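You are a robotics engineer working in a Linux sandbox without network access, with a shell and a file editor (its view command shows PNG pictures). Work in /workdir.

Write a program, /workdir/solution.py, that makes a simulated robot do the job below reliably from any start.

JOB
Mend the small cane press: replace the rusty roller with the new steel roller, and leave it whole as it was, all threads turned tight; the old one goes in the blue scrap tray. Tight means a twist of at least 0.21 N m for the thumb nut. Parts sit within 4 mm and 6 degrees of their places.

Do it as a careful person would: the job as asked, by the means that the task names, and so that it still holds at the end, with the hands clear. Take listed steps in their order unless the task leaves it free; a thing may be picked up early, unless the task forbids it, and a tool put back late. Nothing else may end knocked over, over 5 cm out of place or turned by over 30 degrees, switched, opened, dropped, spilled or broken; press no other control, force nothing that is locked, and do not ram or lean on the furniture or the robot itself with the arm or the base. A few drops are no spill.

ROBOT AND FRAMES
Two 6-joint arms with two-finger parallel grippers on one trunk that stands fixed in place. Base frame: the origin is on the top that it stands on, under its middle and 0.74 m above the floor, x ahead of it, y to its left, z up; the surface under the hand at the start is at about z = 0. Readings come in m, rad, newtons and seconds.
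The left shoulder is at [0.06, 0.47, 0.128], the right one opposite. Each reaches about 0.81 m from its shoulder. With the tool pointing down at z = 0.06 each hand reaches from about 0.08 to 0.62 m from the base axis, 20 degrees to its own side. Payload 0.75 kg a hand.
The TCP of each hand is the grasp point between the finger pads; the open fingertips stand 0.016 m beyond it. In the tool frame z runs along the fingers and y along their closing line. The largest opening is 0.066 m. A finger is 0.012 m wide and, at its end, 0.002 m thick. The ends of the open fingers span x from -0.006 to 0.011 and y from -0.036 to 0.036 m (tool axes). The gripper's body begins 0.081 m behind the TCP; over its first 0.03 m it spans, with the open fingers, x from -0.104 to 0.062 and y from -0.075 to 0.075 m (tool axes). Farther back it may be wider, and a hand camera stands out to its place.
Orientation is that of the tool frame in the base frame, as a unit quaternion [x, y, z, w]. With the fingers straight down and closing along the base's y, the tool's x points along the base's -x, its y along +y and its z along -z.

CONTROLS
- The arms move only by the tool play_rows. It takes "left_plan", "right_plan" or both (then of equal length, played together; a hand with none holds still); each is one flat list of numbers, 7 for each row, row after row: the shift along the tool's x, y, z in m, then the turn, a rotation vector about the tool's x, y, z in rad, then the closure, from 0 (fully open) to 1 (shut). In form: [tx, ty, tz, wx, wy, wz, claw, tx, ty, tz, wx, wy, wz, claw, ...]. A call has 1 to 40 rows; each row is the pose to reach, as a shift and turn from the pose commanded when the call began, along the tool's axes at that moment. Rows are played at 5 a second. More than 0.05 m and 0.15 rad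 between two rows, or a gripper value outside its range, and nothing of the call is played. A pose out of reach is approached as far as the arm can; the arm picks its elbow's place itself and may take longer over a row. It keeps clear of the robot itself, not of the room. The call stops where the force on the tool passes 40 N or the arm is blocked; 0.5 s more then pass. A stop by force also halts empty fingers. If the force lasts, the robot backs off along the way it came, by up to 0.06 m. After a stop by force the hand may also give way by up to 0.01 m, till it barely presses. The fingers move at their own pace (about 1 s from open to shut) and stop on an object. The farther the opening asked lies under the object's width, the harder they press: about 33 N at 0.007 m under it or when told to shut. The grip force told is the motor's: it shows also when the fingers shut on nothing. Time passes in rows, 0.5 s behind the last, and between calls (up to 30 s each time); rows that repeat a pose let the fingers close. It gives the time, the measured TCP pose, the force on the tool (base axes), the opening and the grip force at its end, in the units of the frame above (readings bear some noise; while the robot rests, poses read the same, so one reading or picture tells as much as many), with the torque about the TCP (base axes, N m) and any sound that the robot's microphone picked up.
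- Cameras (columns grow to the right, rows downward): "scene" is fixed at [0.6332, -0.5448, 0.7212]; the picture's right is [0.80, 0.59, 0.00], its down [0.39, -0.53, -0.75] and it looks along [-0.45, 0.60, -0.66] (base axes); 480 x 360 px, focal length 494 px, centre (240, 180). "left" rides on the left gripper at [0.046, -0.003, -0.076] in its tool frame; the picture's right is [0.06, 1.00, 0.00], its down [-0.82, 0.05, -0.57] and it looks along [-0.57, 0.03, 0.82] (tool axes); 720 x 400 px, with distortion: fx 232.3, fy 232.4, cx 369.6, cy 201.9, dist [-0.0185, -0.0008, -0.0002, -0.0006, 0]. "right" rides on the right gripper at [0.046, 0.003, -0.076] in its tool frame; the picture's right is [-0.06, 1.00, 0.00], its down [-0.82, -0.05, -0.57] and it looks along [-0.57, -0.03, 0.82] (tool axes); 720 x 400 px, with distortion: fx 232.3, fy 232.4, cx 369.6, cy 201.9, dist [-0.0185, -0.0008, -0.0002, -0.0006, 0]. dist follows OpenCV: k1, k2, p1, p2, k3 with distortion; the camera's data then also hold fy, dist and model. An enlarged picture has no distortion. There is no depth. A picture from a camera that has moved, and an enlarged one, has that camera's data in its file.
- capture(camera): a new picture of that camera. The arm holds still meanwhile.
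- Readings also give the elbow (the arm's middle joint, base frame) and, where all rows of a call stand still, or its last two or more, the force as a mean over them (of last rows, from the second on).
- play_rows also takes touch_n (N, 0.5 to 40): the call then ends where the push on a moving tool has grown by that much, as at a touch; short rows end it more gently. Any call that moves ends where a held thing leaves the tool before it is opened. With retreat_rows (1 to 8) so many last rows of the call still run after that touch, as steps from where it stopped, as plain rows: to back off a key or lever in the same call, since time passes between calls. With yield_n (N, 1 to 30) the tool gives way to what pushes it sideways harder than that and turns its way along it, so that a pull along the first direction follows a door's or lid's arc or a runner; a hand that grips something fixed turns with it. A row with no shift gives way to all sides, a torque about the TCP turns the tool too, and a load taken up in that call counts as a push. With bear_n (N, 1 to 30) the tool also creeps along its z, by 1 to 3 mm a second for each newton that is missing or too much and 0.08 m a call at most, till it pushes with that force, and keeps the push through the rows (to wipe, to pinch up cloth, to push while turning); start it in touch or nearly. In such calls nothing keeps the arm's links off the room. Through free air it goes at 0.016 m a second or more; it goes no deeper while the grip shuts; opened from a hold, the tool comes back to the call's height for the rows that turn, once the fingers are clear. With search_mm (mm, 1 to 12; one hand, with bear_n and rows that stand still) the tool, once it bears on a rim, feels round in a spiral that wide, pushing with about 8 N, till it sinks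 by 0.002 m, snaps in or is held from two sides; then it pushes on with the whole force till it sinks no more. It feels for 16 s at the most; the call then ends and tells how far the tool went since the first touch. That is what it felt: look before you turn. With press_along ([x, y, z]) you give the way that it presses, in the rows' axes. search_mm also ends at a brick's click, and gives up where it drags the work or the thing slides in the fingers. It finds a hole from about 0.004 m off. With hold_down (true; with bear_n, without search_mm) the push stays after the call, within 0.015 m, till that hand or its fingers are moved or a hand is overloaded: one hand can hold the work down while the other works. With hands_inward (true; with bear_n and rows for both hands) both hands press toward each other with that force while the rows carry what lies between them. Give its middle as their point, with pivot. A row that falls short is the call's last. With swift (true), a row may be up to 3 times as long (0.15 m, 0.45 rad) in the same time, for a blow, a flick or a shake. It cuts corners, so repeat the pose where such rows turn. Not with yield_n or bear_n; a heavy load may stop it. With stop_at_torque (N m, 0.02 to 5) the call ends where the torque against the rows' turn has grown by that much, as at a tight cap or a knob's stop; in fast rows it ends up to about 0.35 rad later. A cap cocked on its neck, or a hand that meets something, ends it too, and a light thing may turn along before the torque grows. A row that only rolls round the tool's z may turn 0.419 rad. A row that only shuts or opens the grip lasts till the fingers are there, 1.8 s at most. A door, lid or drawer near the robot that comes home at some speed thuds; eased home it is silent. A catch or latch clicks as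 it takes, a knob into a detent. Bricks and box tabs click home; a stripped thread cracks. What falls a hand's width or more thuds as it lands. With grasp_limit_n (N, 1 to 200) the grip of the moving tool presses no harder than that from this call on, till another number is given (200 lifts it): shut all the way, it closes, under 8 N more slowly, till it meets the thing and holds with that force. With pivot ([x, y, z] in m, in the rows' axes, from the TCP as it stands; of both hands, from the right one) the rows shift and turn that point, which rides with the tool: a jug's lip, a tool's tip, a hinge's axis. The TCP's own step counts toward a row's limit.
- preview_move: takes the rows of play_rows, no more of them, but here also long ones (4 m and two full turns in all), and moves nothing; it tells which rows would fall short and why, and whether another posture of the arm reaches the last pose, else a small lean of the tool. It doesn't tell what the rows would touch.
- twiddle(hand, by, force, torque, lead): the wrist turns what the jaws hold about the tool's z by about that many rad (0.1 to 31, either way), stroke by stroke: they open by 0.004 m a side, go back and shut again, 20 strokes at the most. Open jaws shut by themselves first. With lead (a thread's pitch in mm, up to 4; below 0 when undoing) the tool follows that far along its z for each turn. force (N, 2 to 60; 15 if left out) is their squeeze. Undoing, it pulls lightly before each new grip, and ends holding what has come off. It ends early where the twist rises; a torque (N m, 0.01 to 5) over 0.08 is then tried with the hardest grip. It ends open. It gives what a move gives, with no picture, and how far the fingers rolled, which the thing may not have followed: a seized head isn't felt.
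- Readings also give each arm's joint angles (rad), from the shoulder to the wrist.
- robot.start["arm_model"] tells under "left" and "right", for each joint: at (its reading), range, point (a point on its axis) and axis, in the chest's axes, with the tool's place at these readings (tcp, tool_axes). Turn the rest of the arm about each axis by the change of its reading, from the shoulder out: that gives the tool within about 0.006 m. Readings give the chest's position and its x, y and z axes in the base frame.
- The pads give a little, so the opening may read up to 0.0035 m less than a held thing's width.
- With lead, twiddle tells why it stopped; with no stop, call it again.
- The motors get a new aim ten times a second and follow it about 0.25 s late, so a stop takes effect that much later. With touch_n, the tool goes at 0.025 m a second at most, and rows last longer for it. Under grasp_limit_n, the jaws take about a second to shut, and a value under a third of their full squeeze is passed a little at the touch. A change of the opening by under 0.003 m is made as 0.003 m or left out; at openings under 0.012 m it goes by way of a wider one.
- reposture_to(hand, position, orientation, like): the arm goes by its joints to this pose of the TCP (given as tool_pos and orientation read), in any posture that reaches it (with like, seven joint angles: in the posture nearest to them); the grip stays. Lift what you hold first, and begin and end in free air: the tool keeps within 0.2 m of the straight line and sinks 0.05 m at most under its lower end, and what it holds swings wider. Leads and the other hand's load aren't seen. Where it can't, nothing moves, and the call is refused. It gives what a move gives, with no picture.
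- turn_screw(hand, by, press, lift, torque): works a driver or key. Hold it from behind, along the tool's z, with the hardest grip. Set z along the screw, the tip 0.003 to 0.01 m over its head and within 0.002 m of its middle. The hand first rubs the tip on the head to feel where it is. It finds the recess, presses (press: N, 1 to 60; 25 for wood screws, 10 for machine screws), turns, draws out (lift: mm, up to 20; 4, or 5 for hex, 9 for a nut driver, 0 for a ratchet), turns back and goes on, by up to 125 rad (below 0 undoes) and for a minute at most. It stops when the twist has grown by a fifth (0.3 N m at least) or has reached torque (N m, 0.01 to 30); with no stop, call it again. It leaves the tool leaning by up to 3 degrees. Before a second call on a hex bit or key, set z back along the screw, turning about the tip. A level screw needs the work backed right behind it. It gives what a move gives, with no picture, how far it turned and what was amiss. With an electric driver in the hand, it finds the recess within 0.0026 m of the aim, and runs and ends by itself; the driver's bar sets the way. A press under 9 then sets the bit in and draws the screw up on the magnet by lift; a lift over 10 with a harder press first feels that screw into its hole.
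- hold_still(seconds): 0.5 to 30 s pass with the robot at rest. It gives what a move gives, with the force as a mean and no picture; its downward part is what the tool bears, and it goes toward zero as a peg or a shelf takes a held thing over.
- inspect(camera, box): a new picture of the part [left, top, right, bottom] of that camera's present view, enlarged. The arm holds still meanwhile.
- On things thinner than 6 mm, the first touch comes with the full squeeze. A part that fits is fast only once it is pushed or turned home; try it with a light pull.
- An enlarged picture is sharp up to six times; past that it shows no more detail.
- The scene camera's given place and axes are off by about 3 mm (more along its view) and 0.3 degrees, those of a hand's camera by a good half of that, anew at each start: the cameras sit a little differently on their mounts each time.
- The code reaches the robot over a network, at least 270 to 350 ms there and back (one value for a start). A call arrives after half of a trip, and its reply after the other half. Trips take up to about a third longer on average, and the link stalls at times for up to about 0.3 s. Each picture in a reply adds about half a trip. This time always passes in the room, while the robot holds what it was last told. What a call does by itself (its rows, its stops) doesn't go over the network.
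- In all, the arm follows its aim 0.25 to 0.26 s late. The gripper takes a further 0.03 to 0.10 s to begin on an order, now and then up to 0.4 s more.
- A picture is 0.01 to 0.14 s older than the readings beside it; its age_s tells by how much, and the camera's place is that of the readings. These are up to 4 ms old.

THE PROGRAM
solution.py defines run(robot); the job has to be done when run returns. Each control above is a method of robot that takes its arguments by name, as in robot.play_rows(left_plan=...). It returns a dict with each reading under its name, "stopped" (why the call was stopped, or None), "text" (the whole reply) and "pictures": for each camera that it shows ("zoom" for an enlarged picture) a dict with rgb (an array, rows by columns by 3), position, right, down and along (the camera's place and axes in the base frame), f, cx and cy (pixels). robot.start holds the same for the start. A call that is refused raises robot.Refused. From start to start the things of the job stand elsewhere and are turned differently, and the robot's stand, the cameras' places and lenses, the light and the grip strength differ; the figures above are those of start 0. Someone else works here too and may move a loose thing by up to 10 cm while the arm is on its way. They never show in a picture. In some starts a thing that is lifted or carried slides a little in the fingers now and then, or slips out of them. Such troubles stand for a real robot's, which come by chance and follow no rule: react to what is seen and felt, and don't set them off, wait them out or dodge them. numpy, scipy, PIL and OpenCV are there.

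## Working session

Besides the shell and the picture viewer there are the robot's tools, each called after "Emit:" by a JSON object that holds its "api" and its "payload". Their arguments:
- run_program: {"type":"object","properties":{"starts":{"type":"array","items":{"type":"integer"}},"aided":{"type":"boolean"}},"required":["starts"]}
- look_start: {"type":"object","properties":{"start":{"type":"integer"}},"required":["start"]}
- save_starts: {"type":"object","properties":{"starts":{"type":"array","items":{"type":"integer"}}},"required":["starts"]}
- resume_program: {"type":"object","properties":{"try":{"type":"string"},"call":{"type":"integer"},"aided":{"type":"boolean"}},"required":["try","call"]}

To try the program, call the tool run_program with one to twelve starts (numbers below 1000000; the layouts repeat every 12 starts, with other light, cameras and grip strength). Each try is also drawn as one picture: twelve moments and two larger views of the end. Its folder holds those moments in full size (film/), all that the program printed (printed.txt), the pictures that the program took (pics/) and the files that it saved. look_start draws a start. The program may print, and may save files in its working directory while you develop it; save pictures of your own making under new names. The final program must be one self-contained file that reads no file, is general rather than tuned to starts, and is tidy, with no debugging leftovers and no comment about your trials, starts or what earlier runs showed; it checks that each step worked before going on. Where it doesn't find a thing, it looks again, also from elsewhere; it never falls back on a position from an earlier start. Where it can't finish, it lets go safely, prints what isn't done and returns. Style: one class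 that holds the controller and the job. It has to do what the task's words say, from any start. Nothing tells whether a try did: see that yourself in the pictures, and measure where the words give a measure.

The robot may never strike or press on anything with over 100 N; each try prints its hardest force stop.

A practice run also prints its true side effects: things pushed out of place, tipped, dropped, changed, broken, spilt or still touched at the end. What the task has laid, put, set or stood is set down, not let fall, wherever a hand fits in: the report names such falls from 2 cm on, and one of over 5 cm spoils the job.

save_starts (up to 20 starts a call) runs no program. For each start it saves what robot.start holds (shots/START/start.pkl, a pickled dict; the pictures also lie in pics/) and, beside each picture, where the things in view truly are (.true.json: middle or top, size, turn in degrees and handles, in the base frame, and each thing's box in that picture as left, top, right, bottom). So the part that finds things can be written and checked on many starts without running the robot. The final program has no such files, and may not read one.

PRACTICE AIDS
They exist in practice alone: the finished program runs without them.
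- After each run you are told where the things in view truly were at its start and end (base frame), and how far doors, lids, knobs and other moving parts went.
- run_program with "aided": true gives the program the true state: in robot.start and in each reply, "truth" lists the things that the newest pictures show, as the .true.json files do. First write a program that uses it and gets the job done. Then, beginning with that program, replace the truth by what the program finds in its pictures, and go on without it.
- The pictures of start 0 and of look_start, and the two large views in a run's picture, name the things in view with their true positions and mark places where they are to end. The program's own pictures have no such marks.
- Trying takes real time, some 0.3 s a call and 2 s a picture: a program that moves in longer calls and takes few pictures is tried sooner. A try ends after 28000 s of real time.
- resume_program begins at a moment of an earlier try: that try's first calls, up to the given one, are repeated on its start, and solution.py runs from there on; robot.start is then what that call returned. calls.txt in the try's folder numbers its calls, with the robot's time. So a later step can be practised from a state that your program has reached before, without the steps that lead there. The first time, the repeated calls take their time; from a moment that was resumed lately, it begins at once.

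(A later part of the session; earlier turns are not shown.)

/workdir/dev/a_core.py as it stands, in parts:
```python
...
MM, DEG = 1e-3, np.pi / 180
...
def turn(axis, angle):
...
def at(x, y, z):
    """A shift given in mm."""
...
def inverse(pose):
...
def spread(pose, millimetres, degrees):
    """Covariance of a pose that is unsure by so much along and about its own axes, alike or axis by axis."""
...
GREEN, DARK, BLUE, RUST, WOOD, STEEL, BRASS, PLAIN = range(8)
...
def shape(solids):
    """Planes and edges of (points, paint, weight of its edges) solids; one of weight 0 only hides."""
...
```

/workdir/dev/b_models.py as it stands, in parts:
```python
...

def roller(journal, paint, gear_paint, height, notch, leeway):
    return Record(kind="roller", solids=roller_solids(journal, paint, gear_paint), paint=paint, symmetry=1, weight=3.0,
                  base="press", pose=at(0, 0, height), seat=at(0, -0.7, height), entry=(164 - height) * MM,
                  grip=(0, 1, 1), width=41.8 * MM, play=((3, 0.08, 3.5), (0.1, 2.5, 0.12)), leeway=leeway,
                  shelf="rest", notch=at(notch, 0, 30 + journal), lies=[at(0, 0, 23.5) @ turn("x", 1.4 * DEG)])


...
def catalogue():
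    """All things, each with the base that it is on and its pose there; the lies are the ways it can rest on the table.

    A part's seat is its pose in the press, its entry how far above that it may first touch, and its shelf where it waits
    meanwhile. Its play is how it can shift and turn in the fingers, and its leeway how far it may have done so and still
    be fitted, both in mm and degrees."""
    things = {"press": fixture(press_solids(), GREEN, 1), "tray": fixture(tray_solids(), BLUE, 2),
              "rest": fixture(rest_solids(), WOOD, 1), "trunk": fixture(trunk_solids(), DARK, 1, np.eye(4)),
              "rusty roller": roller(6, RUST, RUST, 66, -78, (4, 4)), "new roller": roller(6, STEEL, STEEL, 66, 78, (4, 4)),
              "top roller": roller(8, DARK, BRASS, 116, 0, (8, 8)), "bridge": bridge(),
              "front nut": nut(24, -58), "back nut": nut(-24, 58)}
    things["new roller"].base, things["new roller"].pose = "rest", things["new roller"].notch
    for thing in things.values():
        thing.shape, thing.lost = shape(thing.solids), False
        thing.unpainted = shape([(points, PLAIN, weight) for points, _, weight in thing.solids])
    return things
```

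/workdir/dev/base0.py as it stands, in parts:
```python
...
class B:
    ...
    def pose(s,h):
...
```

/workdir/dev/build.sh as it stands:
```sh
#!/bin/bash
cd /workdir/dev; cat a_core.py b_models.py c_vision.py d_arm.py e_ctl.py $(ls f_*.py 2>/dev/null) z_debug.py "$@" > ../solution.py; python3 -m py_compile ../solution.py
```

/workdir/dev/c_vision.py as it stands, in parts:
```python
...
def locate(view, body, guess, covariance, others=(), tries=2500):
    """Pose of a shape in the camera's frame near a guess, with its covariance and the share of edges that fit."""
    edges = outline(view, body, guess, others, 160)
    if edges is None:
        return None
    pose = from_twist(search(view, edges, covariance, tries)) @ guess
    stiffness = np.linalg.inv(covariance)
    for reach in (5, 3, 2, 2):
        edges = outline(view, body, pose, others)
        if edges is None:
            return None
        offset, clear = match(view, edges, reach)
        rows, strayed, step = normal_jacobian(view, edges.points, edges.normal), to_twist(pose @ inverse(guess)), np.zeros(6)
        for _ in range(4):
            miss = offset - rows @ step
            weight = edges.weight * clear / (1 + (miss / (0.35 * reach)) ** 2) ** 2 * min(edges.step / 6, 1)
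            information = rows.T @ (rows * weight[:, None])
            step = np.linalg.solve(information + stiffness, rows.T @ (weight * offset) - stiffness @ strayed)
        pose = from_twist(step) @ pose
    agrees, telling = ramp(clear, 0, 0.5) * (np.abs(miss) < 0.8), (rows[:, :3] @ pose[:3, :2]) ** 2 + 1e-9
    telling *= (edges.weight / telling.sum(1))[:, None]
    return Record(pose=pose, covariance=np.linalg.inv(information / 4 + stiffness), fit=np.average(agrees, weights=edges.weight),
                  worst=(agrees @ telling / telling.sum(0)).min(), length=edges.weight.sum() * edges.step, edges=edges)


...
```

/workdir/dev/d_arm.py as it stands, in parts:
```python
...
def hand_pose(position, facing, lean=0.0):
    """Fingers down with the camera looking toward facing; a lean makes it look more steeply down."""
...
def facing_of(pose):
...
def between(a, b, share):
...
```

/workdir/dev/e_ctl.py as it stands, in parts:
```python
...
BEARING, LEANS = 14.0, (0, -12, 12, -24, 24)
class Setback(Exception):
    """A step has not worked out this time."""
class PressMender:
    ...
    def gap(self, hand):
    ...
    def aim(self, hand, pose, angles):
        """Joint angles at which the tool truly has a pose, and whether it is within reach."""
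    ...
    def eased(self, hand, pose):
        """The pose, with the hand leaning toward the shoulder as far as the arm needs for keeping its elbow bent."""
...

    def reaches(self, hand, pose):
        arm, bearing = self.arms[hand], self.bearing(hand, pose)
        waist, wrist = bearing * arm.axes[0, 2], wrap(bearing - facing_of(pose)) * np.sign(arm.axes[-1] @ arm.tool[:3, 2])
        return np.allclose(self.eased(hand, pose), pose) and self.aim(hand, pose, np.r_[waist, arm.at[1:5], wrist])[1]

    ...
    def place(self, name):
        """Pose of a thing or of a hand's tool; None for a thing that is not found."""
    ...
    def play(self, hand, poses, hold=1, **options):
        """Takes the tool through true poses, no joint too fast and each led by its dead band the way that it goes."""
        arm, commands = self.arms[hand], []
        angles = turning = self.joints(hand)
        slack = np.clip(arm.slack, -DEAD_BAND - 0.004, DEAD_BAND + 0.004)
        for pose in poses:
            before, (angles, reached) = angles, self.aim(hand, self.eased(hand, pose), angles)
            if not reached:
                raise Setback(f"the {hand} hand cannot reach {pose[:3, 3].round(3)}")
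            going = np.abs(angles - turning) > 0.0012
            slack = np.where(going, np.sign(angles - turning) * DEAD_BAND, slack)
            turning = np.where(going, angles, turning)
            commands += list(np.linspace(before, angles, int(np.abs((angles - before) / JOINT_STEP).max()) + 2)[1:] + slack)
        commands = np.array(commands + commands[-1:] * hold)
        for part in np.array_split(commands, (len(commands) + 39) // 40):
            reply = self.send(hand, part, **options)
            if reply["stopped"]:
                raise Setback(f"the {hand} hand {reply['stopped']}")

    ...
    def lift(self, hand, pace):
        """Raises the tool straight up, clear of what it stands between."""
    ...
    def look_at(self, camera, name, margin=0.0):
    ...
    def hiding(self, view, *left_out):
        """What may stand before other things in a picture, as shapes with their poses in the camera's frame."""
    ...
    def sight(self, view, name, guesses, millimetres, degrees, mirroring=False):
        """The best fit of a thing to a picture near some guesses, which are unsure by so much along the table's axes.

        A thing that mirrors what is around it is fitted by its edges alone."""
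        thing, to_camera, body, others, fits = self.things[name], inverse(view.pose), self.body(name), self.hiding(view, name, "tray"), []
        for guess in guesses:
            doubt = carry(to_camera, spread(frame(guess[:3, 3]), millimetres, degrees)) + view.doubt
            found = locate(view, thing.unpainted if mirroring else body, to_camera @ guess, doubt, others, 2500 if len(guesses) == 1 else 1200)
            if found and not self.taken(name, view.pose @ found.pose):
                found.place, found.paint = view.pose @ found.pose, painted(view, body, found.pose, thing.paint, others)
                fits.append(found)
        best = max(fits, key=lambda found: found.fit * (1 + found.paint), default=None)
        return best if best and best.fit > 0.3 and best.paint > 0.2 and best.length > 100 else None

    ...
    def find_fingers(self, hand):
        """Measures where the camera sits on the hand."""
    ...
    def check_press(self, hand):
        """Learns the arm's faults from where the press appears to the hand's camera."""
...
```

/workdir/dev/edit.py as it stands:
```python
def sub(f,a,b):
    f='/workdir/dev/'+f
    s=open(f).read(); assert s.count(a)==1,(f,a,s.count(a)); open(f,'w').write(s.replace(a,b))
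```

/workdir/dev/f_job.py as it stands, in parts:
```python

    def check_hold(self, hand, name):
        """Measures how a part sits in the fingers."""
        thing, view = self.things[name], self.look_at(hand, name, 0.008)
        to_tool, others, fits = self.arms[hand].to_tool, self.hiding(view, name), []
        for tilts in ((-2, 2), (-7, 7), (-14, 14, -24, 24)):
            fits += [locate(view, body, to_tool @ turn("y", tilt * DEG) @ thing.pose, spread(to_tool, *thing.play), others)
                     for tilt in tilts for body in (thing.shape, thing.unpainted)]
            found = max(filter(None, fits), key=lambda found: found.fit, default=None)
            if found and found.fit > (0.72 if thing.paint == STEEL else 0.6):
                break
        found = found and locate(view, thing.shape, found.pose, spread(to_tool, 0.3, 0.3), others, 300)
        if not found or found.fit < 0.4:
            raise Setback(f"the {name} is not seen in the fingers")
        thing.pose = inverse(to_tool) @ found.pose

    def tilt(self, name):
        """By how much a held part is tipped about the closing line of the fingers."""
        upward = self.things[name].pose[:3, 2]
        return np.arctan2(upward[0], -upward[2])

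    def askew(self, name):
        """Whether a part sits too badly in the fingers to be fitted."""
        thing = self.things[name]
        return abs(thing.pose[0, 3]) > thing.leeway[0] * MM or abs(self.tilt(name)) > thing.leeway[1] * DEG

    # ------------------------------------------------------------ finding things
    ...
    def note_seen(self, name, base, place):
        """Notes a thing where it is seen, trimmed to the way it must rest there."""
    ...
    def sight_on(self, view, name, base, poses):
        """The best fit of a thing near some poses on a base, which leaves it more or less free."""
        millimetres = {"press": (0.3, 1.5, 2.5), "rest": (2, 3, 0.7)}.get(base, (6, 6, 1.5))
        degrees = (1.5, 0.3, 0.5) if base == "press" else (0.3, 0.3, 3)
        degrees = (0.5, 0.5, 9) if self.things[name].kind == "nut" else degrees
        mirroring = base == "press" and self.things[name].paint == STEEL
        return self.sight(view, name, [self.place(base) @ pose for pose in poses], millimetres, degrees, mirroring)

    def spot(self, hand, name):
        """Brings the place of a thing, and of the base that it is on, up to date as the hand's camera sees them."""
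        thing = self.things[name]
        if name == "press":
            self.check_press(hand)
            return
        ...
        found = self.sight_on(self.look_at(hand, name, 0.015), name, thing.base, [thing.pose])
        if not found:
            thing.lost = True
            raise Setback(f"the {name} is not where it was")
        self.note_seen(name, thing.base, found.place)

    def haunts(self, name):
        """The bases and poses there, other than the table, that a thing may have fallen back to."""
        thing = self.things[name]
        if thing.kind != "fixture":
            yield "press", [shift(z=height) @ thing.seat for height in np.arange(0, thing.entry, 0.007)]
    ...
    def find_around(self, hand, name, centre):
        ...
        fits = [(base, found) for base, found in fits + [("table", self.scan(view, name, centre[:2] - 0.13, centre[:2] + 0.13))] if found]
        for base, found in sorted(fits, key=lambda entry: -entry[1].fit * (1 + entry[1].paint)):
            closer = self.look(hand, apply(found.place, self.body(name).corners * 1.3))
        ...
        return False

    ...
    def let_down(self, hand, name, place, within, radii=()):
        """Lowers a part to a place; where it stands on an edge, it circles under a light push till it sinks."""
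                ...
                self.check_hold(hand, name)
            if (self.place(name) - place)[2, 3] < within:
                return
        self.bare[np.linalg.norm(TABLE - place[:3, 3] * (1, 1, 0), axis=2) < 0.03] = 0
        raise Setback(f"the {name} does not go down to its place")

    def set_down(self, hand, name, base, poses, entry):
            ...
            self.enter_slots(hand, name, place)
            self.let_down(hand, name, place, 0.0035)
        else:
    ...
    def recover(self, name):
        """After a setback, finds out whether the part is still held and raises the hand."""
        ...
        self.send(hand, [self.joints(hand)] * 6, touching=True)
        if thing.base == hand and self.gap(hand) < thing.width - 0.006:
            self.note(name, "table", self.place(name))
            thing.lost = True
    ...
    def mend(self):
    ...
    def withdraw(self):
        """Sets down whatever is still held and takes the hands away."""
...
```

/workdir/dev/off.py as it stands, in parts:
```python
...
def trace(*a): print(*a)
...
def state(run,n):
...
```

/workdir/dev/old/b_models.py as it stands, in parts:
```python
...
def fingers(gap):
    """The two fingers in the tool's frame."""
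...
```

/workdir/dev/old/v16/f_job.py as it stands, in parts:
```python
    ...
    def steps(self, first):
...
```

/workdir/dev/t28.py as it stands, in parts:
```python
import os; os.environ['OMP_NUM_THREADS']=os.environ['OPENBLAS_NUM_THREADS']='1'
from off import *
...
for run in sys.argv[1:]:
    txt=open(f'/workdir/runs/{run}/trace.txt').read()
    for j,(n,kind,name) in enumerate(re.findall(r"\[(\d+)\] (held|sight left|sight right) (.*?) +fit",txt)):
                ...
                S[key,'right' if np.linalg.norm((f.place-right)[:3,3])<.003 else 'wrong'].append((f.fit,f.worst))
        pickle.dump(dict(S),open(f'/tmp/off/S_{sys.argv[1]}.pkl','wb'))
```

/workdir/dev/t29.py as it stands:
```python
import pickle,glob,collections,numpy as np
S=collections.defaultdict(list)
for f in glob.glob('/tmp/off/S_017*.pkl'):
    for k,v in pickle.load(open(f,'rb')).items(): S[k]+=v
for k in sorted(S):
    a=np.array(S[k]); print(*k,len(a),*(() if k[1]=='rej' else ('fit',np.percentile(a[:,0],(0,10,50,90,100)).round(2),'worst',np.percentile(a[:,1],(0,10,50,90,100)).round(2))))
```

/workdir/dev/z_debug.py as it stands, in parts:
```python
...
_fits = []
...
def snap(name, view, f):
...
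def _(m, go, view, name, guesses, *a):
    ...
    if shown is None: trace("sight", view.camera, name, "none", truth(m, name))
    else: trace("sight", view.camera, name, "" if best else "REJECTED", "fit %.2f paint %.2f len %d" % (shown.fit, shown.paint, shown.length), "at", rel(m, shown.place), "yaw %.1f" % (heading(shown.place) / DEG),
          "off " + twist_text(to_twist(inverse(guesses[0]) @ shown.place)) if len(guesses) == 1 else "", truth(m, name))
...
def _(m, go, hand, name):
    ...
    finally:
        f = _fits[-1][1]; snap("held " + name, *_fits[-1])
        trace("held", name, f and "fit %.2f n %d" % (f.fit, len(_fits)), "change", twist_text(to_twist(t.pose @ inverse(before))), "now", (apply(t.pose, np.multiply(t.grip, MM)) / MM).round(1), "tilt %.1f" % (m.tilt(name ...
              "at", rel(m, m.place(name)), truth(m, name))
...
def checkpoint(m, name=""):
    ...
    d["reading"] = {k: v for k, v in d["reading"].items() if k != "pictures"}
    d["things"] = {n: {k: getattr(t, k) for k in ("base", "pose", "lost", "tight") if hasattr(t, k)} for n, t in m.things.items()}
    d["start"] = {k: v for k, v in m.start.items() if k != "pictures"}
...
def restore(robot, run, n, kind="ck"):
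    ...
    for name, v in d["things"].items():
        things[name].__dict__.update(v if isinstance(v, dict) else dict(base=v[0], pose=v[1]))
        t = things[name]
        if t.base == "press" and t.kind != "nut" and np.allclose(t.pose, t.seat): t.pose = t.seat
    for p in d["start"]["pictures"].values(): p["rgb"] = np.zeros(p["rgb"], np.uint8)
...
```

```bash
cd /workdir/dev && cat > t30.py <<'E'
import os; os.environ['OMP_NUM_THREADS']=os.environ['OPENBLAS_NUM_THREADS']='1'
from off import *
import off,re,collections
cv2.setNumThreads(1)
S=collections.defaultdict(list)
off.trace=off.snap=lambda *a: None
for run in sys.argv[1:]:
    txt=open(f'/workdir/runs/{run}/trace.txt').read()
    for j,(n,kind,name) in enumerate(re.findall(r"\[(\d+)\] (held|sight left|sight right|sight scene|press|fingers) (.*?) +(?:fit|\[)",txt)):
        m,v=state(run,int(n)); m.look_at=m.look=lambda *a: v
        if kind=='press':
            m.check_press(v.camera); key='press'; f=off._fits[-1][1]
        elif kind=='fingers':
            m.find_fingers(v.camera); key='fingers'; f=off._fits[-1][1]
        else:
            t=m.things[name]; key=kind[:5]+' '+name.replace('front ','').replace('back ','')+(' P' if t.base=='press' else '')
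            if kind=='sight scene':
                if t.pose is None: continue
                key='scene '+name; f=m.sight(v,name,[m.place(name)],(4,4,.3),(.1,.1,2))
            elif kind=='held':
                if 'nut' not in name: continue
                m.check_hold(t.base,name); f=off._fits[-1][1]
            elif 'nut' in name or t.base in('press','tray'): f=m.sight_on(v,name,t.base,[t.pose])
            else: continue
        S[key,'right'].append((f.fit,f.worst) if f else (0,0))
        pickle.dump(dict(S),open(f'/tmp/off/S_{sys.argv[1]}.pkl','wb'))
E
rm /tmp/off/S_*; time (timeout 540 python3 t30.py 017_start12 017_start15 & timeout 540 python3 t30.py 017_start18 017_start19; wait); python3 t29.py
```

```text
fingers right 8 fit [0.9  0.91 0.92 0.94 0.95] worst [0.84 0.86 0.89 0.91 0.93]
held nut right 35 fit [0.61 0.62 0.66 0.7  0.71] worst [0.56 0.57 0.62 0.67 0.69]
press right 121 fit [0.56 0.67 0.77 0.84 0.92] worst [0.43 0.59 0.72 0.79 0.85]
scene press right 4 fit [0.74 0.74 0.77 0.83 0.84] worst [0.74 0.74 0.76 0.81 0.82]
scene rest right 4 fit [0.75 0.77 0.82 0.85 0.86] worst [0.7  0.73 0.79 0.82 0.83]
scene tray right 4 fit [0.67 0.7  0.79 0.83 0.83] worst [0.6  0.61 0.66 0.77 0.8 ]
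sight bridge P right 12 fit [0.81 0.83 0.85 0.87 0.91] worst [0.78 0.79 0.81 0.85 0.9 ]
sight new roller P right 4 fit [0.77 0.77 0.8  0.82 0.82] worst [0.55 0.58 0.65 0.66 0.67]
sight nut right 24 fit [0.74 0.75 0.77 0.8  0.81] worst [0.72 0.73 0.75 0.78 0.8 ]
sight nut P right 16 fit [0.66 0.67 0.7  0.73 0.74] worst [0.66 0.66 0.69 0.71 0.72]
sight rusty roller right 4 fit [0.82 0.83 0.87 0.93 0.94] worst [0.43 0.44 0.54 0.76 0.82]
sight rusty roller P right 8 fit [0.72 0.79 0.86 0.92 0.92] worst [0.35 0.38 0.52 0.73 0.74]
sight top roller P right 12 fit [0.6  0.63 0.68 0.73 0.74] worst [0.19 0.21 0.38 0.44 0.6 ]
real	1m35.564s
user	3m0.084s
sys	0m1.752s
```

```bash
cd /workdir/runs; for d in 018_*; do n=$(grep "ended top roller" $d/trace.txt | head -1 | sed 's/^\[\([0-9]*\)\].*/\1/'); echo $d $(grep "^\[$n\] ended" $d/trace.txt | cut -d' ' -f5-) "|" $(awk -F'[][]' -v n=$n '$2<=n && /play right/' $d/trace.txt | tail -1 | sed 's/.* F //; s/gap.*//') "| rest" $(awk -F'[][]' -v n=$n '$2<=n && /sight right rest/' $d/trace.txt | tail -1 | sed 's/.*rest//; s/paint.*at/at/; s/off.*T/T/') "| after" $(awk -F'[][]' -v n=$n '$2>n && /sight right top/' $d/trace.txt | head -1 | sed 's/.*T\[/T[/'); done | sed 's/\[ /[/g'; grep -h "sight right new roller" 018_*/trace.txt | sort -k7 -n | head -4 | sed 's/  */ /g'; ls 018_*/s*newroller_4* 018_*/s*newroller_5* 018_*/s*_rest_4* 018_*/s*_rest_5* 2>/dev/null
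```

```text
018_start13 -0.4 [-13. -243. 39.] T[-12 -239 38]/62/0 | [-4.2, -4.3, 21.5] | rest fit 0.81 at [-13.4 -243.7 1.3] yaw -27.8 T[-15 -245 21]/62/0 | after T[-12 -239 38]/62/0
018_start14 5.3 [-132. -233.7 44.6] T[-134 -228 43]/96/0 | [0.3, -3.2, 13.7] | rest fit 0.79 at [-132.4 -233.8 1.3] yaw 6.5 T[-135 -234 21]/96/0 | after T[-136 -229 38]/96/39
018_start16 5.3 [-23.1 -185.1 44.7] T[-22 -180 44]/86/2 | [-1.1, 0.1, 14.7] | rest fit 0.80 at [-23.6 -185.8 1.5] yaw -4.1 T[-24 -187 21]/86/0 | after T[-24 -180 38]/86/45
018_start17 4.8 [-101.4 -209.6 44. ] T[-102 -205 43]/93/1 | [1.6, -0.8, 12.6] | rest fit 0.72 at [-101.6 -209.7 1.2] yaw 3.5 T[-103 -211 21]/93/0 | after T[-104 -205 38]/93/34
018_start20 4.8 [31.6 -240.4 43.7] T[29 -236 44]/89/5 | [-2.5, -4.7, 19.0] | rest fit 0.74 at [31. -241.3 0.9] yaw -0.3 T[28 -243 21]/89/0 | after T[27 -236 38]/89/45
018_start21 0.4 [-75.9 -182.1 39.8] T[-76 -178 38]/83/0 | [0.4, -3.5, 18.1] | rest fit 0.77 at [-76.3 -182.8 1.4] yaw -7.1 T[-76 -184 21]/83/0 | after T[-75 -177 38]/83/1
018_start22 -0.7 [-9.4 -199.2 38.4] T[-9 -195 38]/88/0 | [-3.2, -3.0, 19.6] | rest fit 0.77 at [-9.3 -200. 1.1] yaw -1.6 T[-10 -201 21]/89/0 | after T[-9 -195 38]/88/0
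018_start23 -0.6 [3.7 -276.2 39.2] T[5 -272 38]/77/0 | [-1.5, -2.0, 18.8] | rest fit 0.82 at [3. -276.6 1.9] yaw -13.3 T[3 -278 21]/77/0 | after T[5 -272 38]/77/0
018_start24 -0.6 [-118.1 -213.6 39.3] T[-117 -210 38]/66/0 | [-0.4, -2.7, 18.1] | rest fit 0.68 at [-119. -214. 1.9] yaw -23.8 T[-120 -215 21]/66/0 | after T[-117 -210 38]/66/0
018_start27 5.1 [-40.9 -224.2 44.3] T[-41 -220 43]/87/0 | [-0.3, -1.2, 13.6] | rest fit 0.80 at [-41.4 -224.8 1.2] yaw -3.4 T[-43 -226 21]/87/0 | after T[-43 -220 38]/87/35
018_start30 -2.2 [23.2 -190. 38.7] T[23 -186 38]/101/0 | [-0.6, -2.0, 14.9] | rest fit 0.76 at [22.1 -190.3 2.9] yaw 10.3 T[24 -191 21]/101/0 | after T[23 -186 38]/101/0
018_start31 -1.7 [5.9 -246. 37.9] T[6 -242 38]/74/1 | [-1.9, -2.2, 18.1] | rest fit 0.81 at [5.6 -246.2 1.6] yaw -16.2 T[4 -248 21]/74/0 | after T[6 -243 38]/74/1
[242] sight right new roller fit 0.41 paint 0.43 len 645 at [ -56.2 -223.6 37.2] yaw 4.5 off [-0.5 1. 0.1] [ 0. 0. -2.] T[ -58 -220 36]/96/0
[255] sight right new roller fit 0.56 paint 0.59 len 616 at [ -48.2 -244.8 38.4] yaw -23.7 off [-0.7 0.3 0.3] [0. 0. 0.1] T[ -46 -241 36]/66/0
[246] sight right new roller fit 0.64 paint 0.47 len 651 at [ -24.8 -204.2 37.1] yaw 3.6 off [-0.5 0.5 0.3] [0. 0. 0.] T[ -26 -201 36]/93/0
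[247] sight right new roller fit 0.64 paint 0.54 len 637 at [ 53.3 -190.8 37.7] yaw -4.1 off [-0.2 0.3 0.8] [ 0. -0. -0.] T[ 55 -187 36]/86/0
018_start13/s241_056_rest_55.jpg
018_start14/s006_005_rest_52.jpg
018_start14/s242_055_newroller_40.jpg
018_start14/s244_056_rest_56.jpg
018_start16/s201_043_rest_58.jpg
018_start22/s005_005_rest_58.jpg
018_start24/s255_055_newroller_56.jpg
018_start24/s257_056_rest_48.jpg
018_start31/s005_005_rest_52.jpg
```

```bash
cd /workdir/runs; python3 ../dev/mont.py /tmp/a.png 2 640 018_start14/s242_055_newroller_40.jpg 018_start24/s255_055_newroller_56.jpg 018_start24/s257_056_rest_48.jpg 018_start14/s006_005_rest_52.jpg
```

```text
(no output)
```

View /tmp/a.png

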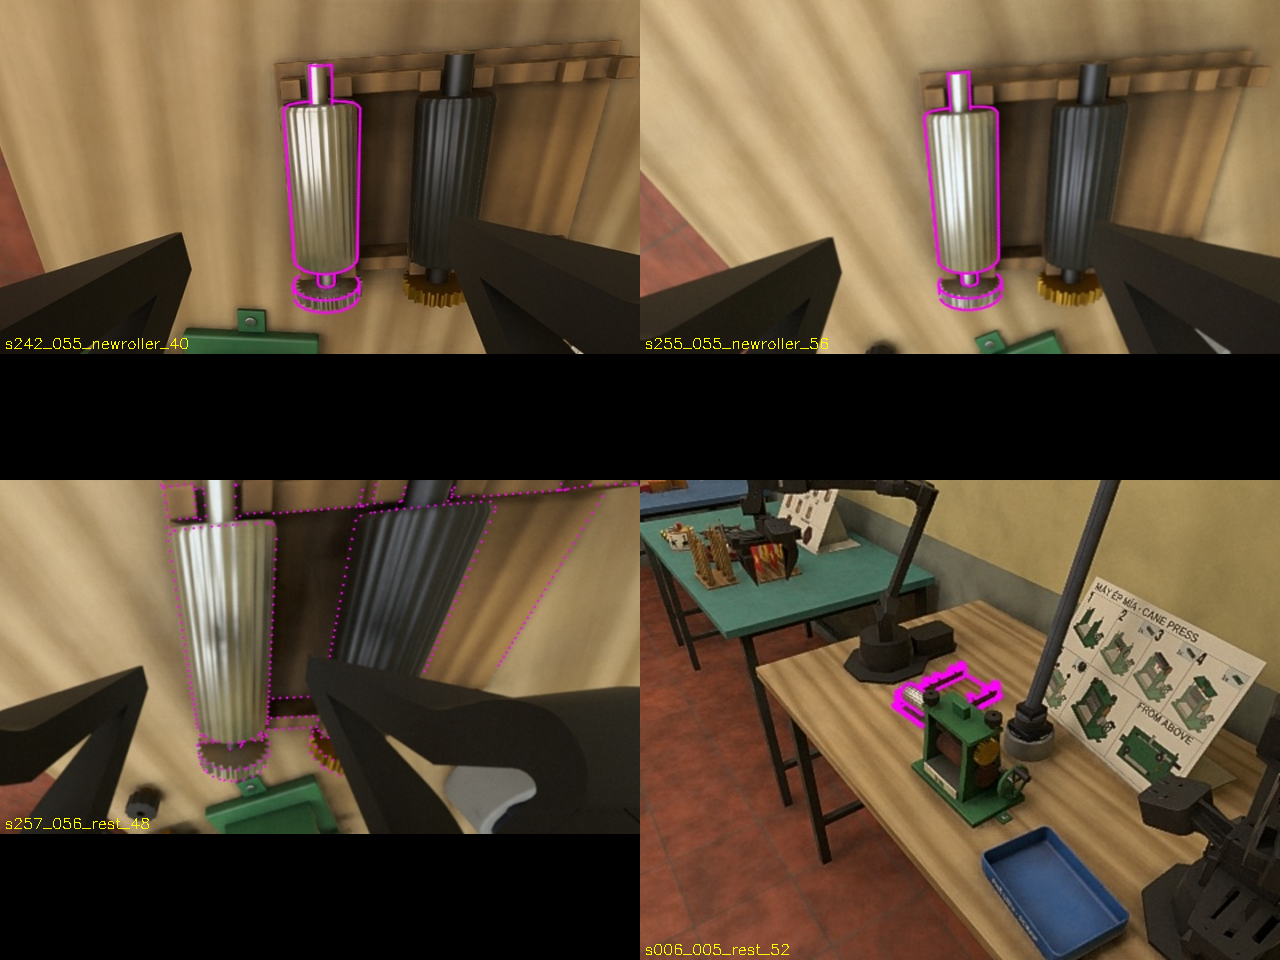

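```bash
cd /workdir/dev && mkdir -p old/v18 && cp [a-f]_*.py z_debug.py old/v18/ && python3 - <<'E'
import sys; sys.path.insert(0,'/workdir/dev')
from edit import sub
sub('c_vision.py','worst=(agrees','least=(agrees')
sub('c_vision.py','''    """Pose of a shape in the camera's frame near a guess, with its covariance and the share of edges that fit."""
''','''    """Pose of a shape in the camera's frame near a guess, with its covariance and the share of edges that fit.

    A shape that lies shifted along its sides still fits these, so the share is also given for its weaker direction."""
''')
sub('e_ctl.py','key=lambda found: found.fit * (1 + found.paint), default=None)','key=lambda found: found.merit, default=None)')
sub('e_ctl.py','''                fits.append(found)
''','''                found.merit = (found.fit + found.least) * (1 + found.paint)
                fits.append(found)
''')
sub('e_ctl.py','''            before, (angles, reached) = angles, self.aim(hand, self.eased(hand, pose), angles)
            if not reached:
                raise Setback(f"the {hand} hand cannot reach {pose[:3, 3].round(3)}")
''','''            before, angles = angles, self.posture(hand, pose, angles)
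''')
sub('e_ctl.py','''    def reaches(self, hand, pose):
''','''    def posture(self, hand, pose, angles):
        """Joint angles for a pose, or for a more upright one where the wrist cannot lean that far."""
        for share in np.linspace(0, 1, 11):
            aimed, reached = self.aim(hand, self.eased(hand, between(pose, hand_pose(pose[:3, 3], facing_of(pose)), share)), angles)
            if reached:
                return aimed
        raise Setback(f"the {hand} hand cannot reach {pose[:3, 3].round(3)}")

    def reaches(self, hand, pose):
''')
s=open('f_job.py').read()
a=s.index('    def check_hold('); b=s.index('    def tilt(')
s=s[:a]+'''    def check_hold(self, hand, name):
        """Measures how a part sits in the fingers."""
        if self.slipped(hand, name):
            raise Setback(f"the {name} has slipped out of the fingers")
        thing, view = self.things[name], self.look_at(hand, name, 0.012)
        to_tool, others, fits = self.arms[hand].to_tool, self.hiding(view, name), []
        for slide, tilt in ((0, 2), (0, 7), (12, 0), (0, 14), (24, 0), (0, 24)):
            guesses = [to_tool @ at(way * slide, 0, 0) @ turn("y", way * tilt * DEG) @ thing.pose for way in (1, -1)]
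            fits += [locate(view, body, guess, spread(to_tool, *thing.play), others)
                     for guess in guesses for body in (thing.shape, thing.unpainted)]
            found = max(filter(None, fits), key=lambda found: found.fit + found.least, default=None)
            if found and found.fit > (0.72 if thing.paint == STEEL else 0.6) and found.least > 0.5:
                break
        found = found and locate(view, thing.shape, found.pose, spread(to_tool, 0.3, 0.3), others, 300)
        thing.measured = bool(found and found.fit > 0.4 and found.least > 0.3)
        if thing.measured:
            thing.pose = inverse(to_tool) @ found.pose

    def slipped(self, hand, name):
        return self.gap(hand) < self.things[name].width - 0.006

'''+s[b:]
open('f_job.py','w').write(s)
sub('f_job.py','''        return abs(thing.pose[0, 3]) > thing.leeway[0] * MM or abs(self.tilt(name)) > thing.leeway[1] * DEG
''','''        slide, tilt = abs(thing.pose[0, 3] / MM - thing.grip[1]), abs(self.tilt(name) / DEG)
        return not thing.measured or slide > thing.leeway[0] or tilt > thing.leeway[1]
''')
sub('f_job.py','''        return self.sight(view, name, [self.place(base) @ pose for pose in poses], millimetres, degrees, mirroring)
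''','''        found = self.sight(view, name, [self.place(base) @ pose for pose in poses], millimetres, degrees, mirroring)
        return None if found and found.least < 0.3 and base == "table" and name != "tray" else found
''')
sub('f_job.py','''        if not found:
            thing.lost = True
            raise Setback(f"the {name} is not where it was")
        self.note_seen(name, thing.base, found.place)
''','''        if not found:
            for missing in {name, thing.base} - {"table", "press"}:
                self.things[missing].lost = True
            raise Setback(f"the {name} is not where it was")
        strayed = np.linalg.norm((found.place - self.place(name))[:2, 3])
        self.note_seen(name, thing.base, found.place)
        if strayed > 0.012:
            raise Setback(f"the {name} has moved")
''')
sub('f_job.py','key=lambda entry: -entry[1].fit * (1 + entry[1].paint)):','key=lambda entry: -entry[1].merit):')
sub('f_job.py','''            if (self.place(name) - place)[2, 3] < within:
                return
''','''            if (self.place(name) - place)[2, 3] < within:
                return
            if self.askew(name):
                break
''')
sub('f_job.py','self.let_down(hand, name, place, 0.0035)','self.let_down(hand, name, place, 0.0055)')
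sub('f_job.py','''        if thing.base == hand and self.gap(hand) < thing.width - 0.006:
''','''        if thing.base == hand and self.slipped(hand, name):
''')
sub('b_models.py','def roller(journal, paint, gear_paint, height, notch, leeway):','def roller(journal, paint, gear_paint, height, notch, ahead, leeway):')
sub('b_models.py','grip=(0, 1, 1), width=41.8','grip=(0, ahead, 1), width=41.8')
sub('b_models.py','66, -78, (4, 4))','66, -78, 1, (4, 4))')
sub('b_models.py','66, 78, (4, 4))','66, 78, 6, (4, 4))')
sub('b_models.py','116, 0, (8, 8))','116, 0, 6, (8, 8))')
sub('b_models.py','thing.shape, thing.lost = shape(thing.solids), False','thing.shape, thing.lost, thing.measured = shape(thing.solids), False, True')
sub('z_debug.py','''"fit %.2f paint %.2f len %d" % (shown.fit, shown.paint, shown.length)''','''"fit %.2f least %.2f paint %.2f len %d" % (shown.fit, shown.least, shown.paint, shown.length)''')
sub('z_debug.py','''        f = _fits[-1][1]; snap("held " + name, *_fits[-1])
        trace("held", name, f and "fit %.2f n %d" % (f.fit, len(_fits)),''','''        f = _fits and _fits[-1][1]; _fits and snap("held " + name, *_fits[-1])
        trace("held", name, f and "fit %.2f least %.2f n %d" % (f.fit, f.least, len(_fits)),''')
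sub('z_debug.py','("base", "pose", "lost", "tight")','("base", "pose", "lost", "tight", "measured")')
print('edits ok')
E
./build.sh x_none.py && echo built; grep -n "BEARING," e_ctl.py | head -1; grep -n "seat=at(0, -" b_models.py | cut -c1-90; head -c 900 ../runs/018_start17/calls.txt; sed -n '343,346p' ../runs/018_start17/calls.txt | cut -c1-120; ls ../runs/018_start17/ck* | tr '\n' ' ' | sed 's#../runs/018_start17/##g'
```

```text
edits ok
built
10:BEARING, LEANS = 14.0, (0, -12, 12, -24, 24)
89:                  base="press", pose=at(0, 0, height), seat=at(0, -0.7, height), entry=
1 5.6 s play_rows
2 10.8 s play_rows
3 18.3 s play_rows
4 18.6 s inspect
5 23.9 s inspect
6 27.0 s inspect
7 33.4 s inspect
8 35.2 s play_rows
9 35.6 s inspect
10 41.2 s play_rows
11 46.3 s play_rows
12 46.7 s inspect
13 49.6 s play_rows
14 50.0 s inspect
15 54.5 s play_rows
16 54.9 s inspect
17 57.9 s play_rows
18 58.3 s inspect
19 60.2 s play_rows
20 62.8 s play_rows
21 63.2 s inspect
22 64.0 s inspect
23 67.1 s play_rows
24 67.5 s inspect
25 69.7 s play_rows
26 71.2 s play_rows
27 72.8 s play_rows
28 74.0 s play_rows
29 78.3 s play_rows
30 79.5 s play_rows
31 80.8 s play_rows
32 84.8 s play_rows
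33 89.0 s play_rows
34 90.3 s play_rows
35 91.6 s play_rows
36 95.6 s play_rows
37 99.8 s play_rows
38 101.1 s play_rows
39 102.3 s play_rows
40 106.3 s play_rows
41 110.8 s play_rows
42 112.0 s play_rows
43 113.2 s play_rows
44 117.4 s play_rows
45 118.9 s play_rows
46 123.1 s play_rows
47 12343 706.9 s inspect
344 710.2 s play_rows
345 710.5 s inspect
346 712.8 s play_rows
ck007.pkl ck058.pkl ck071.pkl ck123.pkl ck135.pkl ck151.pkl ck163.pkl ck179.pkl ck197.pkl ck219.pkl ck240.pkl ck255.pkl ck288.pkl ck308.pkl ck339.pkl ck352.pkl ck379.pkl ck393.pkl 
```

```bash
cd /workdir/dev && cat > res.sh <<'E'
#!/bin/bash
# res.sh run ck nsteps recover(0/1) : build a solution that goes on from a checkpoint
cat > /workdir/dev/x_res.py <<P


def run(robot):
    m = restore(robot, "$1", $2)
    m.steps = m.steps[:$3]
    m.survey = lambda: None
    try:
        if $4: m.recover(m.steps[0][1])
        m.mend(); print("done")
    except Setback as problem:
        m.withdraw(); print("gave up", problem, m.steps)
P
cd /workdir/dev && ./build.sh x_res.py
E
chmod +x res.sh; sed -i 's/things\[name\].__dict__.update(v if isinstance(v, dict) else dict(base=v\[0\], pose=v\[1\]))/things[name].__dict__.update(v)/; s/if t.base == "press" and t.kind != "nut" and np.allclose(t.pose, t.seat): t.pose = t.seat/if t.base == "press" and t.kind != "nut" and np.allclose(t.pose, t.seat, atol=1e-3): t.pose = t.seat/' z_debug.py; ./res.sh 018_start17 339 1 0 && echo built
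```

```text
built
```

Emit:
{"api": "resume_program", "payload": {"try": "018_start17", "call": 339, "aided": true}}

```text
start 17: the program ran to its end; ended at 713 s after 3 calls; force stops 0; side effects: none; picture: runs/019_start17/film.png
truly, at the start (base frame, m): new steel roller middle [0.144, -0.251, 0.036], turned 93.0 degrees; dark top roller middle [0.17, -0.047, 0.116], turned 90.0 degrees; press bridge middle [0.17, -0.05, 0.15], turned 90.0 degrees; thumb nut middle [0.194, -0.108, 0.162], turned 90.0 degrees; thumb nut middle [0.146, 0.008, 0.162], turned 90.0 degrees; rusty roller middle [0.17, -0.047, 0.066], turned 90.0 degrees; blue scrap tray inside top [0.229, 0.263, 0.004], turned 105.0 degrees; blue scrap tray middle [0.229, 0.263, 0.018], turned 105.0 degrees; roller rest middle [0.067, -0.261, 0.021], turned 93.0 degrees
truly, at the end (base frame, m): new steel roller middle [0.17, -0.046, 0.066], turned 90.0 degrees; dark top roller middle [0.17, -0.046, 0.116], turned 90.0 degrees; press bridge middle [0.292, -0.052, 0.026], turned 90.0 degrees; thumb nut middle [0.27, -0.179, 0.012], turned 30.0 degrees; thumb nut middle [0.273, 0.075, 0.012], turned 30.0 degrees; rusty roller middle [0.229, 0.264, 0.027], turned 104.0 degrees; blue scrap tray inside top [0.229, 0.263, 0.004], turned 105.0 degrees; blue scrap tray middle [0.229, 0.263, 0.018], turned 105.0 degrees; roller rest middle [0.067, -0.262, 0.021], turned 93.0 degrees
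done
```

```bash
cd /workdir/dev && ./res.sh 018_start17 339 2 0 && echo built
```

```text
built
```

Emit:
{"api": "resume_program", "payload": {"try": "018_start17", "call": 339, "aided": true}}

```text
start 17: the program crashed; ended at 711 s after 6 calls; force stops 0; side effects: none; picture: runs/020_start17/film.png
truly, at the start (base frame, m): new steel roller middle [0.144, -0.251, 0.036], turned 93.0 degrees; dark top roller middle [0.17, -0.047, 0.116], turned 90.0 degrees; press bridge middle [0.17, -0.05, 0.15], turned 90.0 degrees; thumb nut middle [0.194, -0.108, 0.162], turned 90.0 degrees; thumb nut middle [0.146, 0.008, 0.162], turned 90.0 degrees; rusty roller middle [0.17, -0.047, 0.066], turned 90.0 degrees; blue scrap tray inside top [0.229, 0.263, 0.004], turned 105.0 degrees; blue scrap tray middle [0.229, 0.263, 0.018], turned 105.0 degrees; roller rest middle [0.067, -0.261, 0.021], turned 93.0 degrees
truly, at the end (base frame, m): new steel roller middle [0.17, -0.046, 0.066], turned 90.0 degrees; dark top roller middle [0.17, -0.046, 0.116], turned 90.0 degrees; press bridge middle [0.298, -0.022, 0.026], turned 90.0 degrees; thumb nut middle [0.27, -0.179, 0.012], turned 30.0 degrees; thumb nut middle [0.273, 0.075, 0.012], turned 30.0 degrees; rusty roller middle [0.229, 0.264, 0.027], turned 104.0 degrees; roller rest middle [0.067, -0.262, 0.021], turned 93.0 degrees; blue scrap tray middle [0.229, 0.263, 0.018], turned 105.0 degrees
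Traceback (most recent call last):
  File "solution.py", line 1506, in _
    try: done = go()
                ~~^^
  File "solution.py", line 1350, in advance
    self.take(hand, name)
    ~~~~~~~~~^^^^^^^^^^^^
  File "solution.py", line 1318, in take
    self.pick(hand, name)
    ~~~~~~~~~^^^^^^^^^^^^
  File "solution.py", line 1142, in pick
    self.spot(hand, name)
    ~~~~~~~~~^^^^^^^^^^^^
  File "solution.py", line 1034, in spot
    raise Setback(f"the {name} is not where it was")
<run_path>.Setback: the bridge is not where it was

During handling of the above exception, another exception occurred:

Traceback (most recent call last):
  File "solution.py", line 1553, in run
    m.mend(); print("done")
    ~~~~~~^^
  File "solution.py", line 1387, in mend
    self.transfer(*self.steps[0])
    ~~~~~~~~~~~~~^^^^^^^^^^^^^^^^
  File "solution.py", line 1378, in transfer
    if self.advance(hand, name, base):
       ~~~~~~~~~~~~^^^^^^^^^^^^^^^^^^
  File "solution.py", line 1447, in <lambda>
    setattr(PressMender, name, lambda self, *a, **k: fn(self, functools.partial(orig, self, *a, **k), *a, **k))
                                                     ~~^^^^^^^^^^^^^^^^^^^^^^^^^^^^^^^^^^^^^^^^^^^^^^^^^^^^^^^
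  File "solution.py", line 1508, in _
    trace("SETBACK", e, truth(m, name)); checkpoint(m, "setback"); raise
                                         ~~~~~~~~~~^^^^^^^^^^^^^^
  File "solution.py", line 1530, in checkpoint
    pickle.dump((d, _n[1]), open(f"{'st' if name is None else 'ck'}{_n[1]:03d}.pkl", "wb"))
    ~~~~~~~~~~~^^^^^^^^^^^^^^^^^^^^^^^^^^^^^^^^^^^^^^^^^^^^^^^^^^^^^^^^^^^^^^^^^^^^^^^^^^^^
AttributeError: Can't get local object 'run.<locals>.<lambda>'
```

```bash
cd /workdir/runs && d=$(ls -d 0*_start17 | tail -1); echo $d; grep -vE "\] (play|roll)" $d/trace.txt | cut -c1-170 | sed 's/  */ /g'; cd ../dev; ./res.sh 018_start17 379 1 1 && echo built
```

```text
020_start17
[343] sight right bridge fit 0.94 least 0.94 paint 0.99 len 986 at [122.1 -2.1 25.9] yaw 0.1 off [ 0.1 -0.3 -0.3] [0.1 0. 0. ] T[122 -2 26]/90/0
[345] sight right bridge fit 0.46 least 0.06 paint 0.73 len 1069 at [128.5 9.2 26.1] yaw 0.1 off [ 6.4 11.3 0.1] [-0. 0. 0.] T[128 28 26]/90/0
[345] SETBACK the bridge is not where it was T[128 28 26]/90/0
built
```

Emit:
{"api": "resume_program", "payload": {"try": "018_start17", "call": 379, "aided": true}}

```text
start 17: the program crashed; ended at 816 s after 16 calls; force stops 0; side effects: none; picture: runs/021_start17/film.png
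truly, at the start (base frame, m): new steel roller middle [0.144, -0.251, 0.036], turned 93.0 degrees; dark top roller middle [0.17, -0.047, 0.116], turned 90.0 degrees; press bridge middle [0.17, -0.05, 0.15], turned 90.0 degrees; thumb nut middle [0.194, -0.108, 0.162], turned 90.0 degrees; thumb nut middle [0.146, 0.008, 0.162], turned 90.0 degrees; rusty roller middle [0.17, -0.047, 0.066], turned 90.0 degrees; blue scrap tray inside top [0.229, 0.263, 0.004], turned 105.0 degrees; blue scrap tray middle [0.229, 0.263, 0.018], turned 105.0 degrees; roller rest middle [0.067, -0.261, 0.021], turned 93.0 degrees
truly, at the end (base frame, m): new steel roller middle [0.17, -0.046, 0.066], turned 90.0 degrees; dark top roller middle [0.17, -0.046, 0.116], turned 90.0 degrees; press bridge middle [0.294, -0.052, 0.026], turned 90.0 degrees; thumb nut middle [0.27, -0.179, 0.012], turned 30.0 degrees; thumb nut middle [0.273, 0.075, 0.012], turned 30.0 degrees; rusty roller middle [0.229, 0.264, 0.027], turned 104.0 degrees; blue scrap tray inside top [0.229, 0.263, 0.004], turned 105.0 degrees; roller rest middle [0.067, -0.262, 0.021], turned 93.0 degrees; blue scrap tray middle [0.229, 0.263, 0.018], turned 105.0 degrees
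Traceback (most recent call last):
  File "solution.py", line 1553, in run
    m.mend(); print("done")
    ~~~~~~^^
  File "solution.py", line 1387, in mend
    self.transfer(*self.steps[0])
    ~~~~~~~~~~~~~^^^^^^^^^^^^^^^^
  File "solution.py", line 1378, in transfer
    if self.advance(hand, name, base):
       ~~~~~~~~~~~~^^^^^^^^^^^^^^^^^^
  File "solution.py", line 1447, in <lambda>
    setattr(PressMender, name, lambda self, *a, **k: fn(self, functools.partial(orig, self, *a, **k), *a, **k))
                                                     ~~^^^^^^^^^^^^^^^^^^^^^^^^^^^^^^^^^^^^^^^^^^^^^^^^^^^^^^^
  File "solution.py", line 1509, in _
    if not done: checkpoint(m, f"{name} on {m.things[name].base}")
                 ~~~~~~~~~~^^^^^^^^^^^^^^^^^^^^^^^^^^^^^^^^^^^^^^^
  File "solution.py", line 1530, in checkpoint
    pickle.dump((d, _n[1]), open(f"{'st' if name is None else 'ck'}{_n[1]:03d}.pkl", "wb"))
    ~~~~~~~~~~~^^^^^^^^^^^^^^^^^^^^^^^^^^^^^^^^^^^^^^^^^^^^^^^^^^^^^^^^^^^^^^^^^^^^^^^^^^^^
AttributeError: Can't get local object 'run.<locals>.<lambda>'
```

```bash
cd /workdir/runs && d=$(ls -d 0*_start17 | tail -1); echo $d; grep -vE "\] (play|roll)" $d/trace.txt | cut -c1-170 | sed 's/  */ /g'
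```

```text
021_start17
[382] held bridge fit 0.57 least 0.54 n 9 change [-12.5 0.6 -7.8] [-0. -2.2 -0.8] now [-8. 0.4 -7.4] tilt 29.3 at [ 0.9 20.2 198.2] T[ 1 24 198]/89/9
[387] held bridge fit 0.91 least 0.88 n 5 change [-3.9 0.1 -1.3] [0.1 2.5 0.8] now [-12.2 0.4 -8.3] tilt 26.8 at [126.4 3.8 51.9] T[126 4 52]/89/1
[391] ended bridge 0.9 [124.4 -2.8 26.2] T[124 -2 26]/90/0
[395] sight right bridge fit 0.95 least 0.94 paint 0.99 len 939 at [124.4 -3.1 25.3] yaw 0.2 off [-0. -0.4 -0.8] [-0.1 -0. -0.1] T[124 -2 26]/90/0
```

```bash
cd /workdir/dev && sed -i 's/    m.survey = lambda: None/    PressMender.survey = lambda self: None/' res.sh && ./res.sh 018_start17 379 1 1 && echo built; cat > show.sh <<'E'
#!/bin/bash
cd /workdir/runs; d=${1:-$(ls -td 0* | head -1)}; echo $d; grep -vE "\] (play|roll|press \w+ ok|checkpoint)" $d/trace.txt | sed 's/  */ /g; s/\[ /[/g; s/ off \[[^T]*/ /; s/ change \[[^n]*now/ now/' | cut -c1-150
E
chmod +x show.sh
```

```text
built
```

Emit:
{"api": "resume_program", "payload": {"try": "018_start17", "call": 379, "aided": true}}

```text
start 17: the program ran to its end; ended at 882 s after 53 calls; force stops 0; side effects: none; picture: runs/022_start17/film.png
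truly, at the start (base frame, m): new steel roller middle [0.144, -0.251, 0.036], turned 93.0 degrees; dark top roller middle [0.17, -0.047, 0.116], turned 90.0 degrees; press bridge middle [0.17, -0.05, 0.15], turned 90.0 degrees; thumb nut middle [0.194, -0.108, 0.162], turned 90.0 degrees; thumb nut middle [0.146, 0.008, 0.162], turned 90.0 degrees; rusty roller middle [0.17, -0.047, 0.066], turned 90.0 degrees; blue scrap tray inside top [0.229, 0.263, 0.004], turned 105.0 degrees; blue scrap tray middle [0.229, 0.263, 0.018], turned 105.0 degrees; roller rest middle [0.067, -0.261, 0.021], turned 93.0 degrees
truly, at the end (base frame, m): new steel roller middle [0.17, -0.046, 0.066], turned 90.0 degrees; dark top roller middle [0.17, -0.046, 0.116], turned 90.0 degrees; press bridge middle [0.17, -0.05, 0.15], turned 90.0 degrees; thumb nut middle [0.27, -0.179, 0.012], turned 30.0 degrees; thumb nut middle [0.273, 0.075, 0.012], turned 30.0 degrees; rusty roller middle [0.229, 0.264, 0.027], turned 104.0 degrees; blue scrap tray inside top [0.229, 0.263, 0.004], turned 105.0 degrees; blue scrap tray middle [0.229, 0.263, 0.018], turned 105.0 degrees; roller rest middle [0.067, -0.262, 0.021], turned 93.0 degrees
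done
```

```bash
cd /workdir/dev; ./show.sh; ./res.sh 018_start17 339 2 0 && echo built
```

```text
022_start17
[382] held bridge fit 0.58 least 0.56 n 9 now [-7.6 0.4 -7.4] tilt 29.5 at [0.9 20.2 198.7] T[1 24 199]/89/9
[387] held bridge fit 0.93 least 0.88 n 5 now [-12.2 0.4 -8.3] tilt 26.8 at [123.8 -0.2 37.4] T[124 0 38]/89/3
[391] ended bridge 0.7 [124.4 -2.5 26. ] T[125 -2 26]/90/0
[395] sight right bridge fit 0.94 least 0.93 paint 0.99 len 963 at [124.9 -2.8 25.5] yaw -0.1 T[125 -2 26]/90/0
[399] sight right bridge fit 0.94 least 0.93 paint 0.99 len 973 at [124.7 -2.3 25.8] yaw -0.2 T[125 -2 26]/90/0
[401] sight right bridge fit 0.89 least 0.87 paint 1.00 len 918 at [125. -1.9 26. ] yaw -0.1 T[125 -2 26]/90/0
[407] held bridge fit 0.84 least 0.83 n 5 now [0.1 -0.1 -1.1] tilt 0.4 at [122.5 -5.6 184.1] T[123 -6 184]/90/1
[413] held bridge fit 0.84 least 0.84 n 5 now [0.3 -0. -1. ] tilt 0.5 at [1. 0.1 194.2] T[1 0 194]/90/1
[424] ended bridge 0.1 [0.5 0.1 150.1] T[0 0 150]/90/0
[429] sight right bridge fit 0.86 least 0.85 paint 0.99 len 774 at [0.3 0.4 149.6] yaw 0.2 T[0 0 150]/90/0
built
```

Emit:
{"api": "resume_program", "payload": {"try": "018_start17", "call": 339, "aided": true}}

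```text
start 17: the program ran to its end; ended at 798 s after 52 calls; force stops 0; side effects: none; picture: runs/023_start17/film.png
truly, at the start (base frame, m): new steel roller middle [0.144, -0.251, 0.036], turned 93.0 degrees; dark top roller middle [0.17, -0.047, 0.116], turned 90.0 degrees; press bridge middle [0.17, -0.05, 0.15], turned 90.0 degrees; thumb nut middle [0.194, -0.108, 0.162], turned 90.0 degrees; thumb nut middle [0.146, 0.008, 0.162], turned 90.0 degrees; rusty roller middle [0.17, -0.047, 0.066], turned 90.0 degrees; blue scrap tray inside top [0.229, 0.263, 0.004], turned 105.0 degrees; blue scrap tray middle [0.229, 0.263, 0.018], turned 105.0 degrees; roller rest middle [0.067, -0.261, 0.021], turned 93.0 degrees
truly, at the end (base frame, m): new steel roller middle [0.17, -0.046, 0.066], turned 90.0 degrees; dark top roller middle [0.17, -0.046, 0.116], turned 90.0 degrees; press bridge middle [0.17, -0.05, 0.15], turned 90.0 degrees; thumb nut middle [0.27, -0.179, 0.012], turned 30.0 degrees; thumb nut middle [0.273, 0.075, 0.012], turned 30.0 degrees; rusty roller middle [0.229, 0.264, 0.027], turned 104.0 degrees; blue scrap tray inside top [0.229, 0.263, 0.004], turned 105.0 degrees; blue scrap tray middle [0.229, 0.263, 0.018], turned 105.0 degrees; roller rest middle [0.067, -0.262, 0.021], turned 93.0 degrees
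done
```

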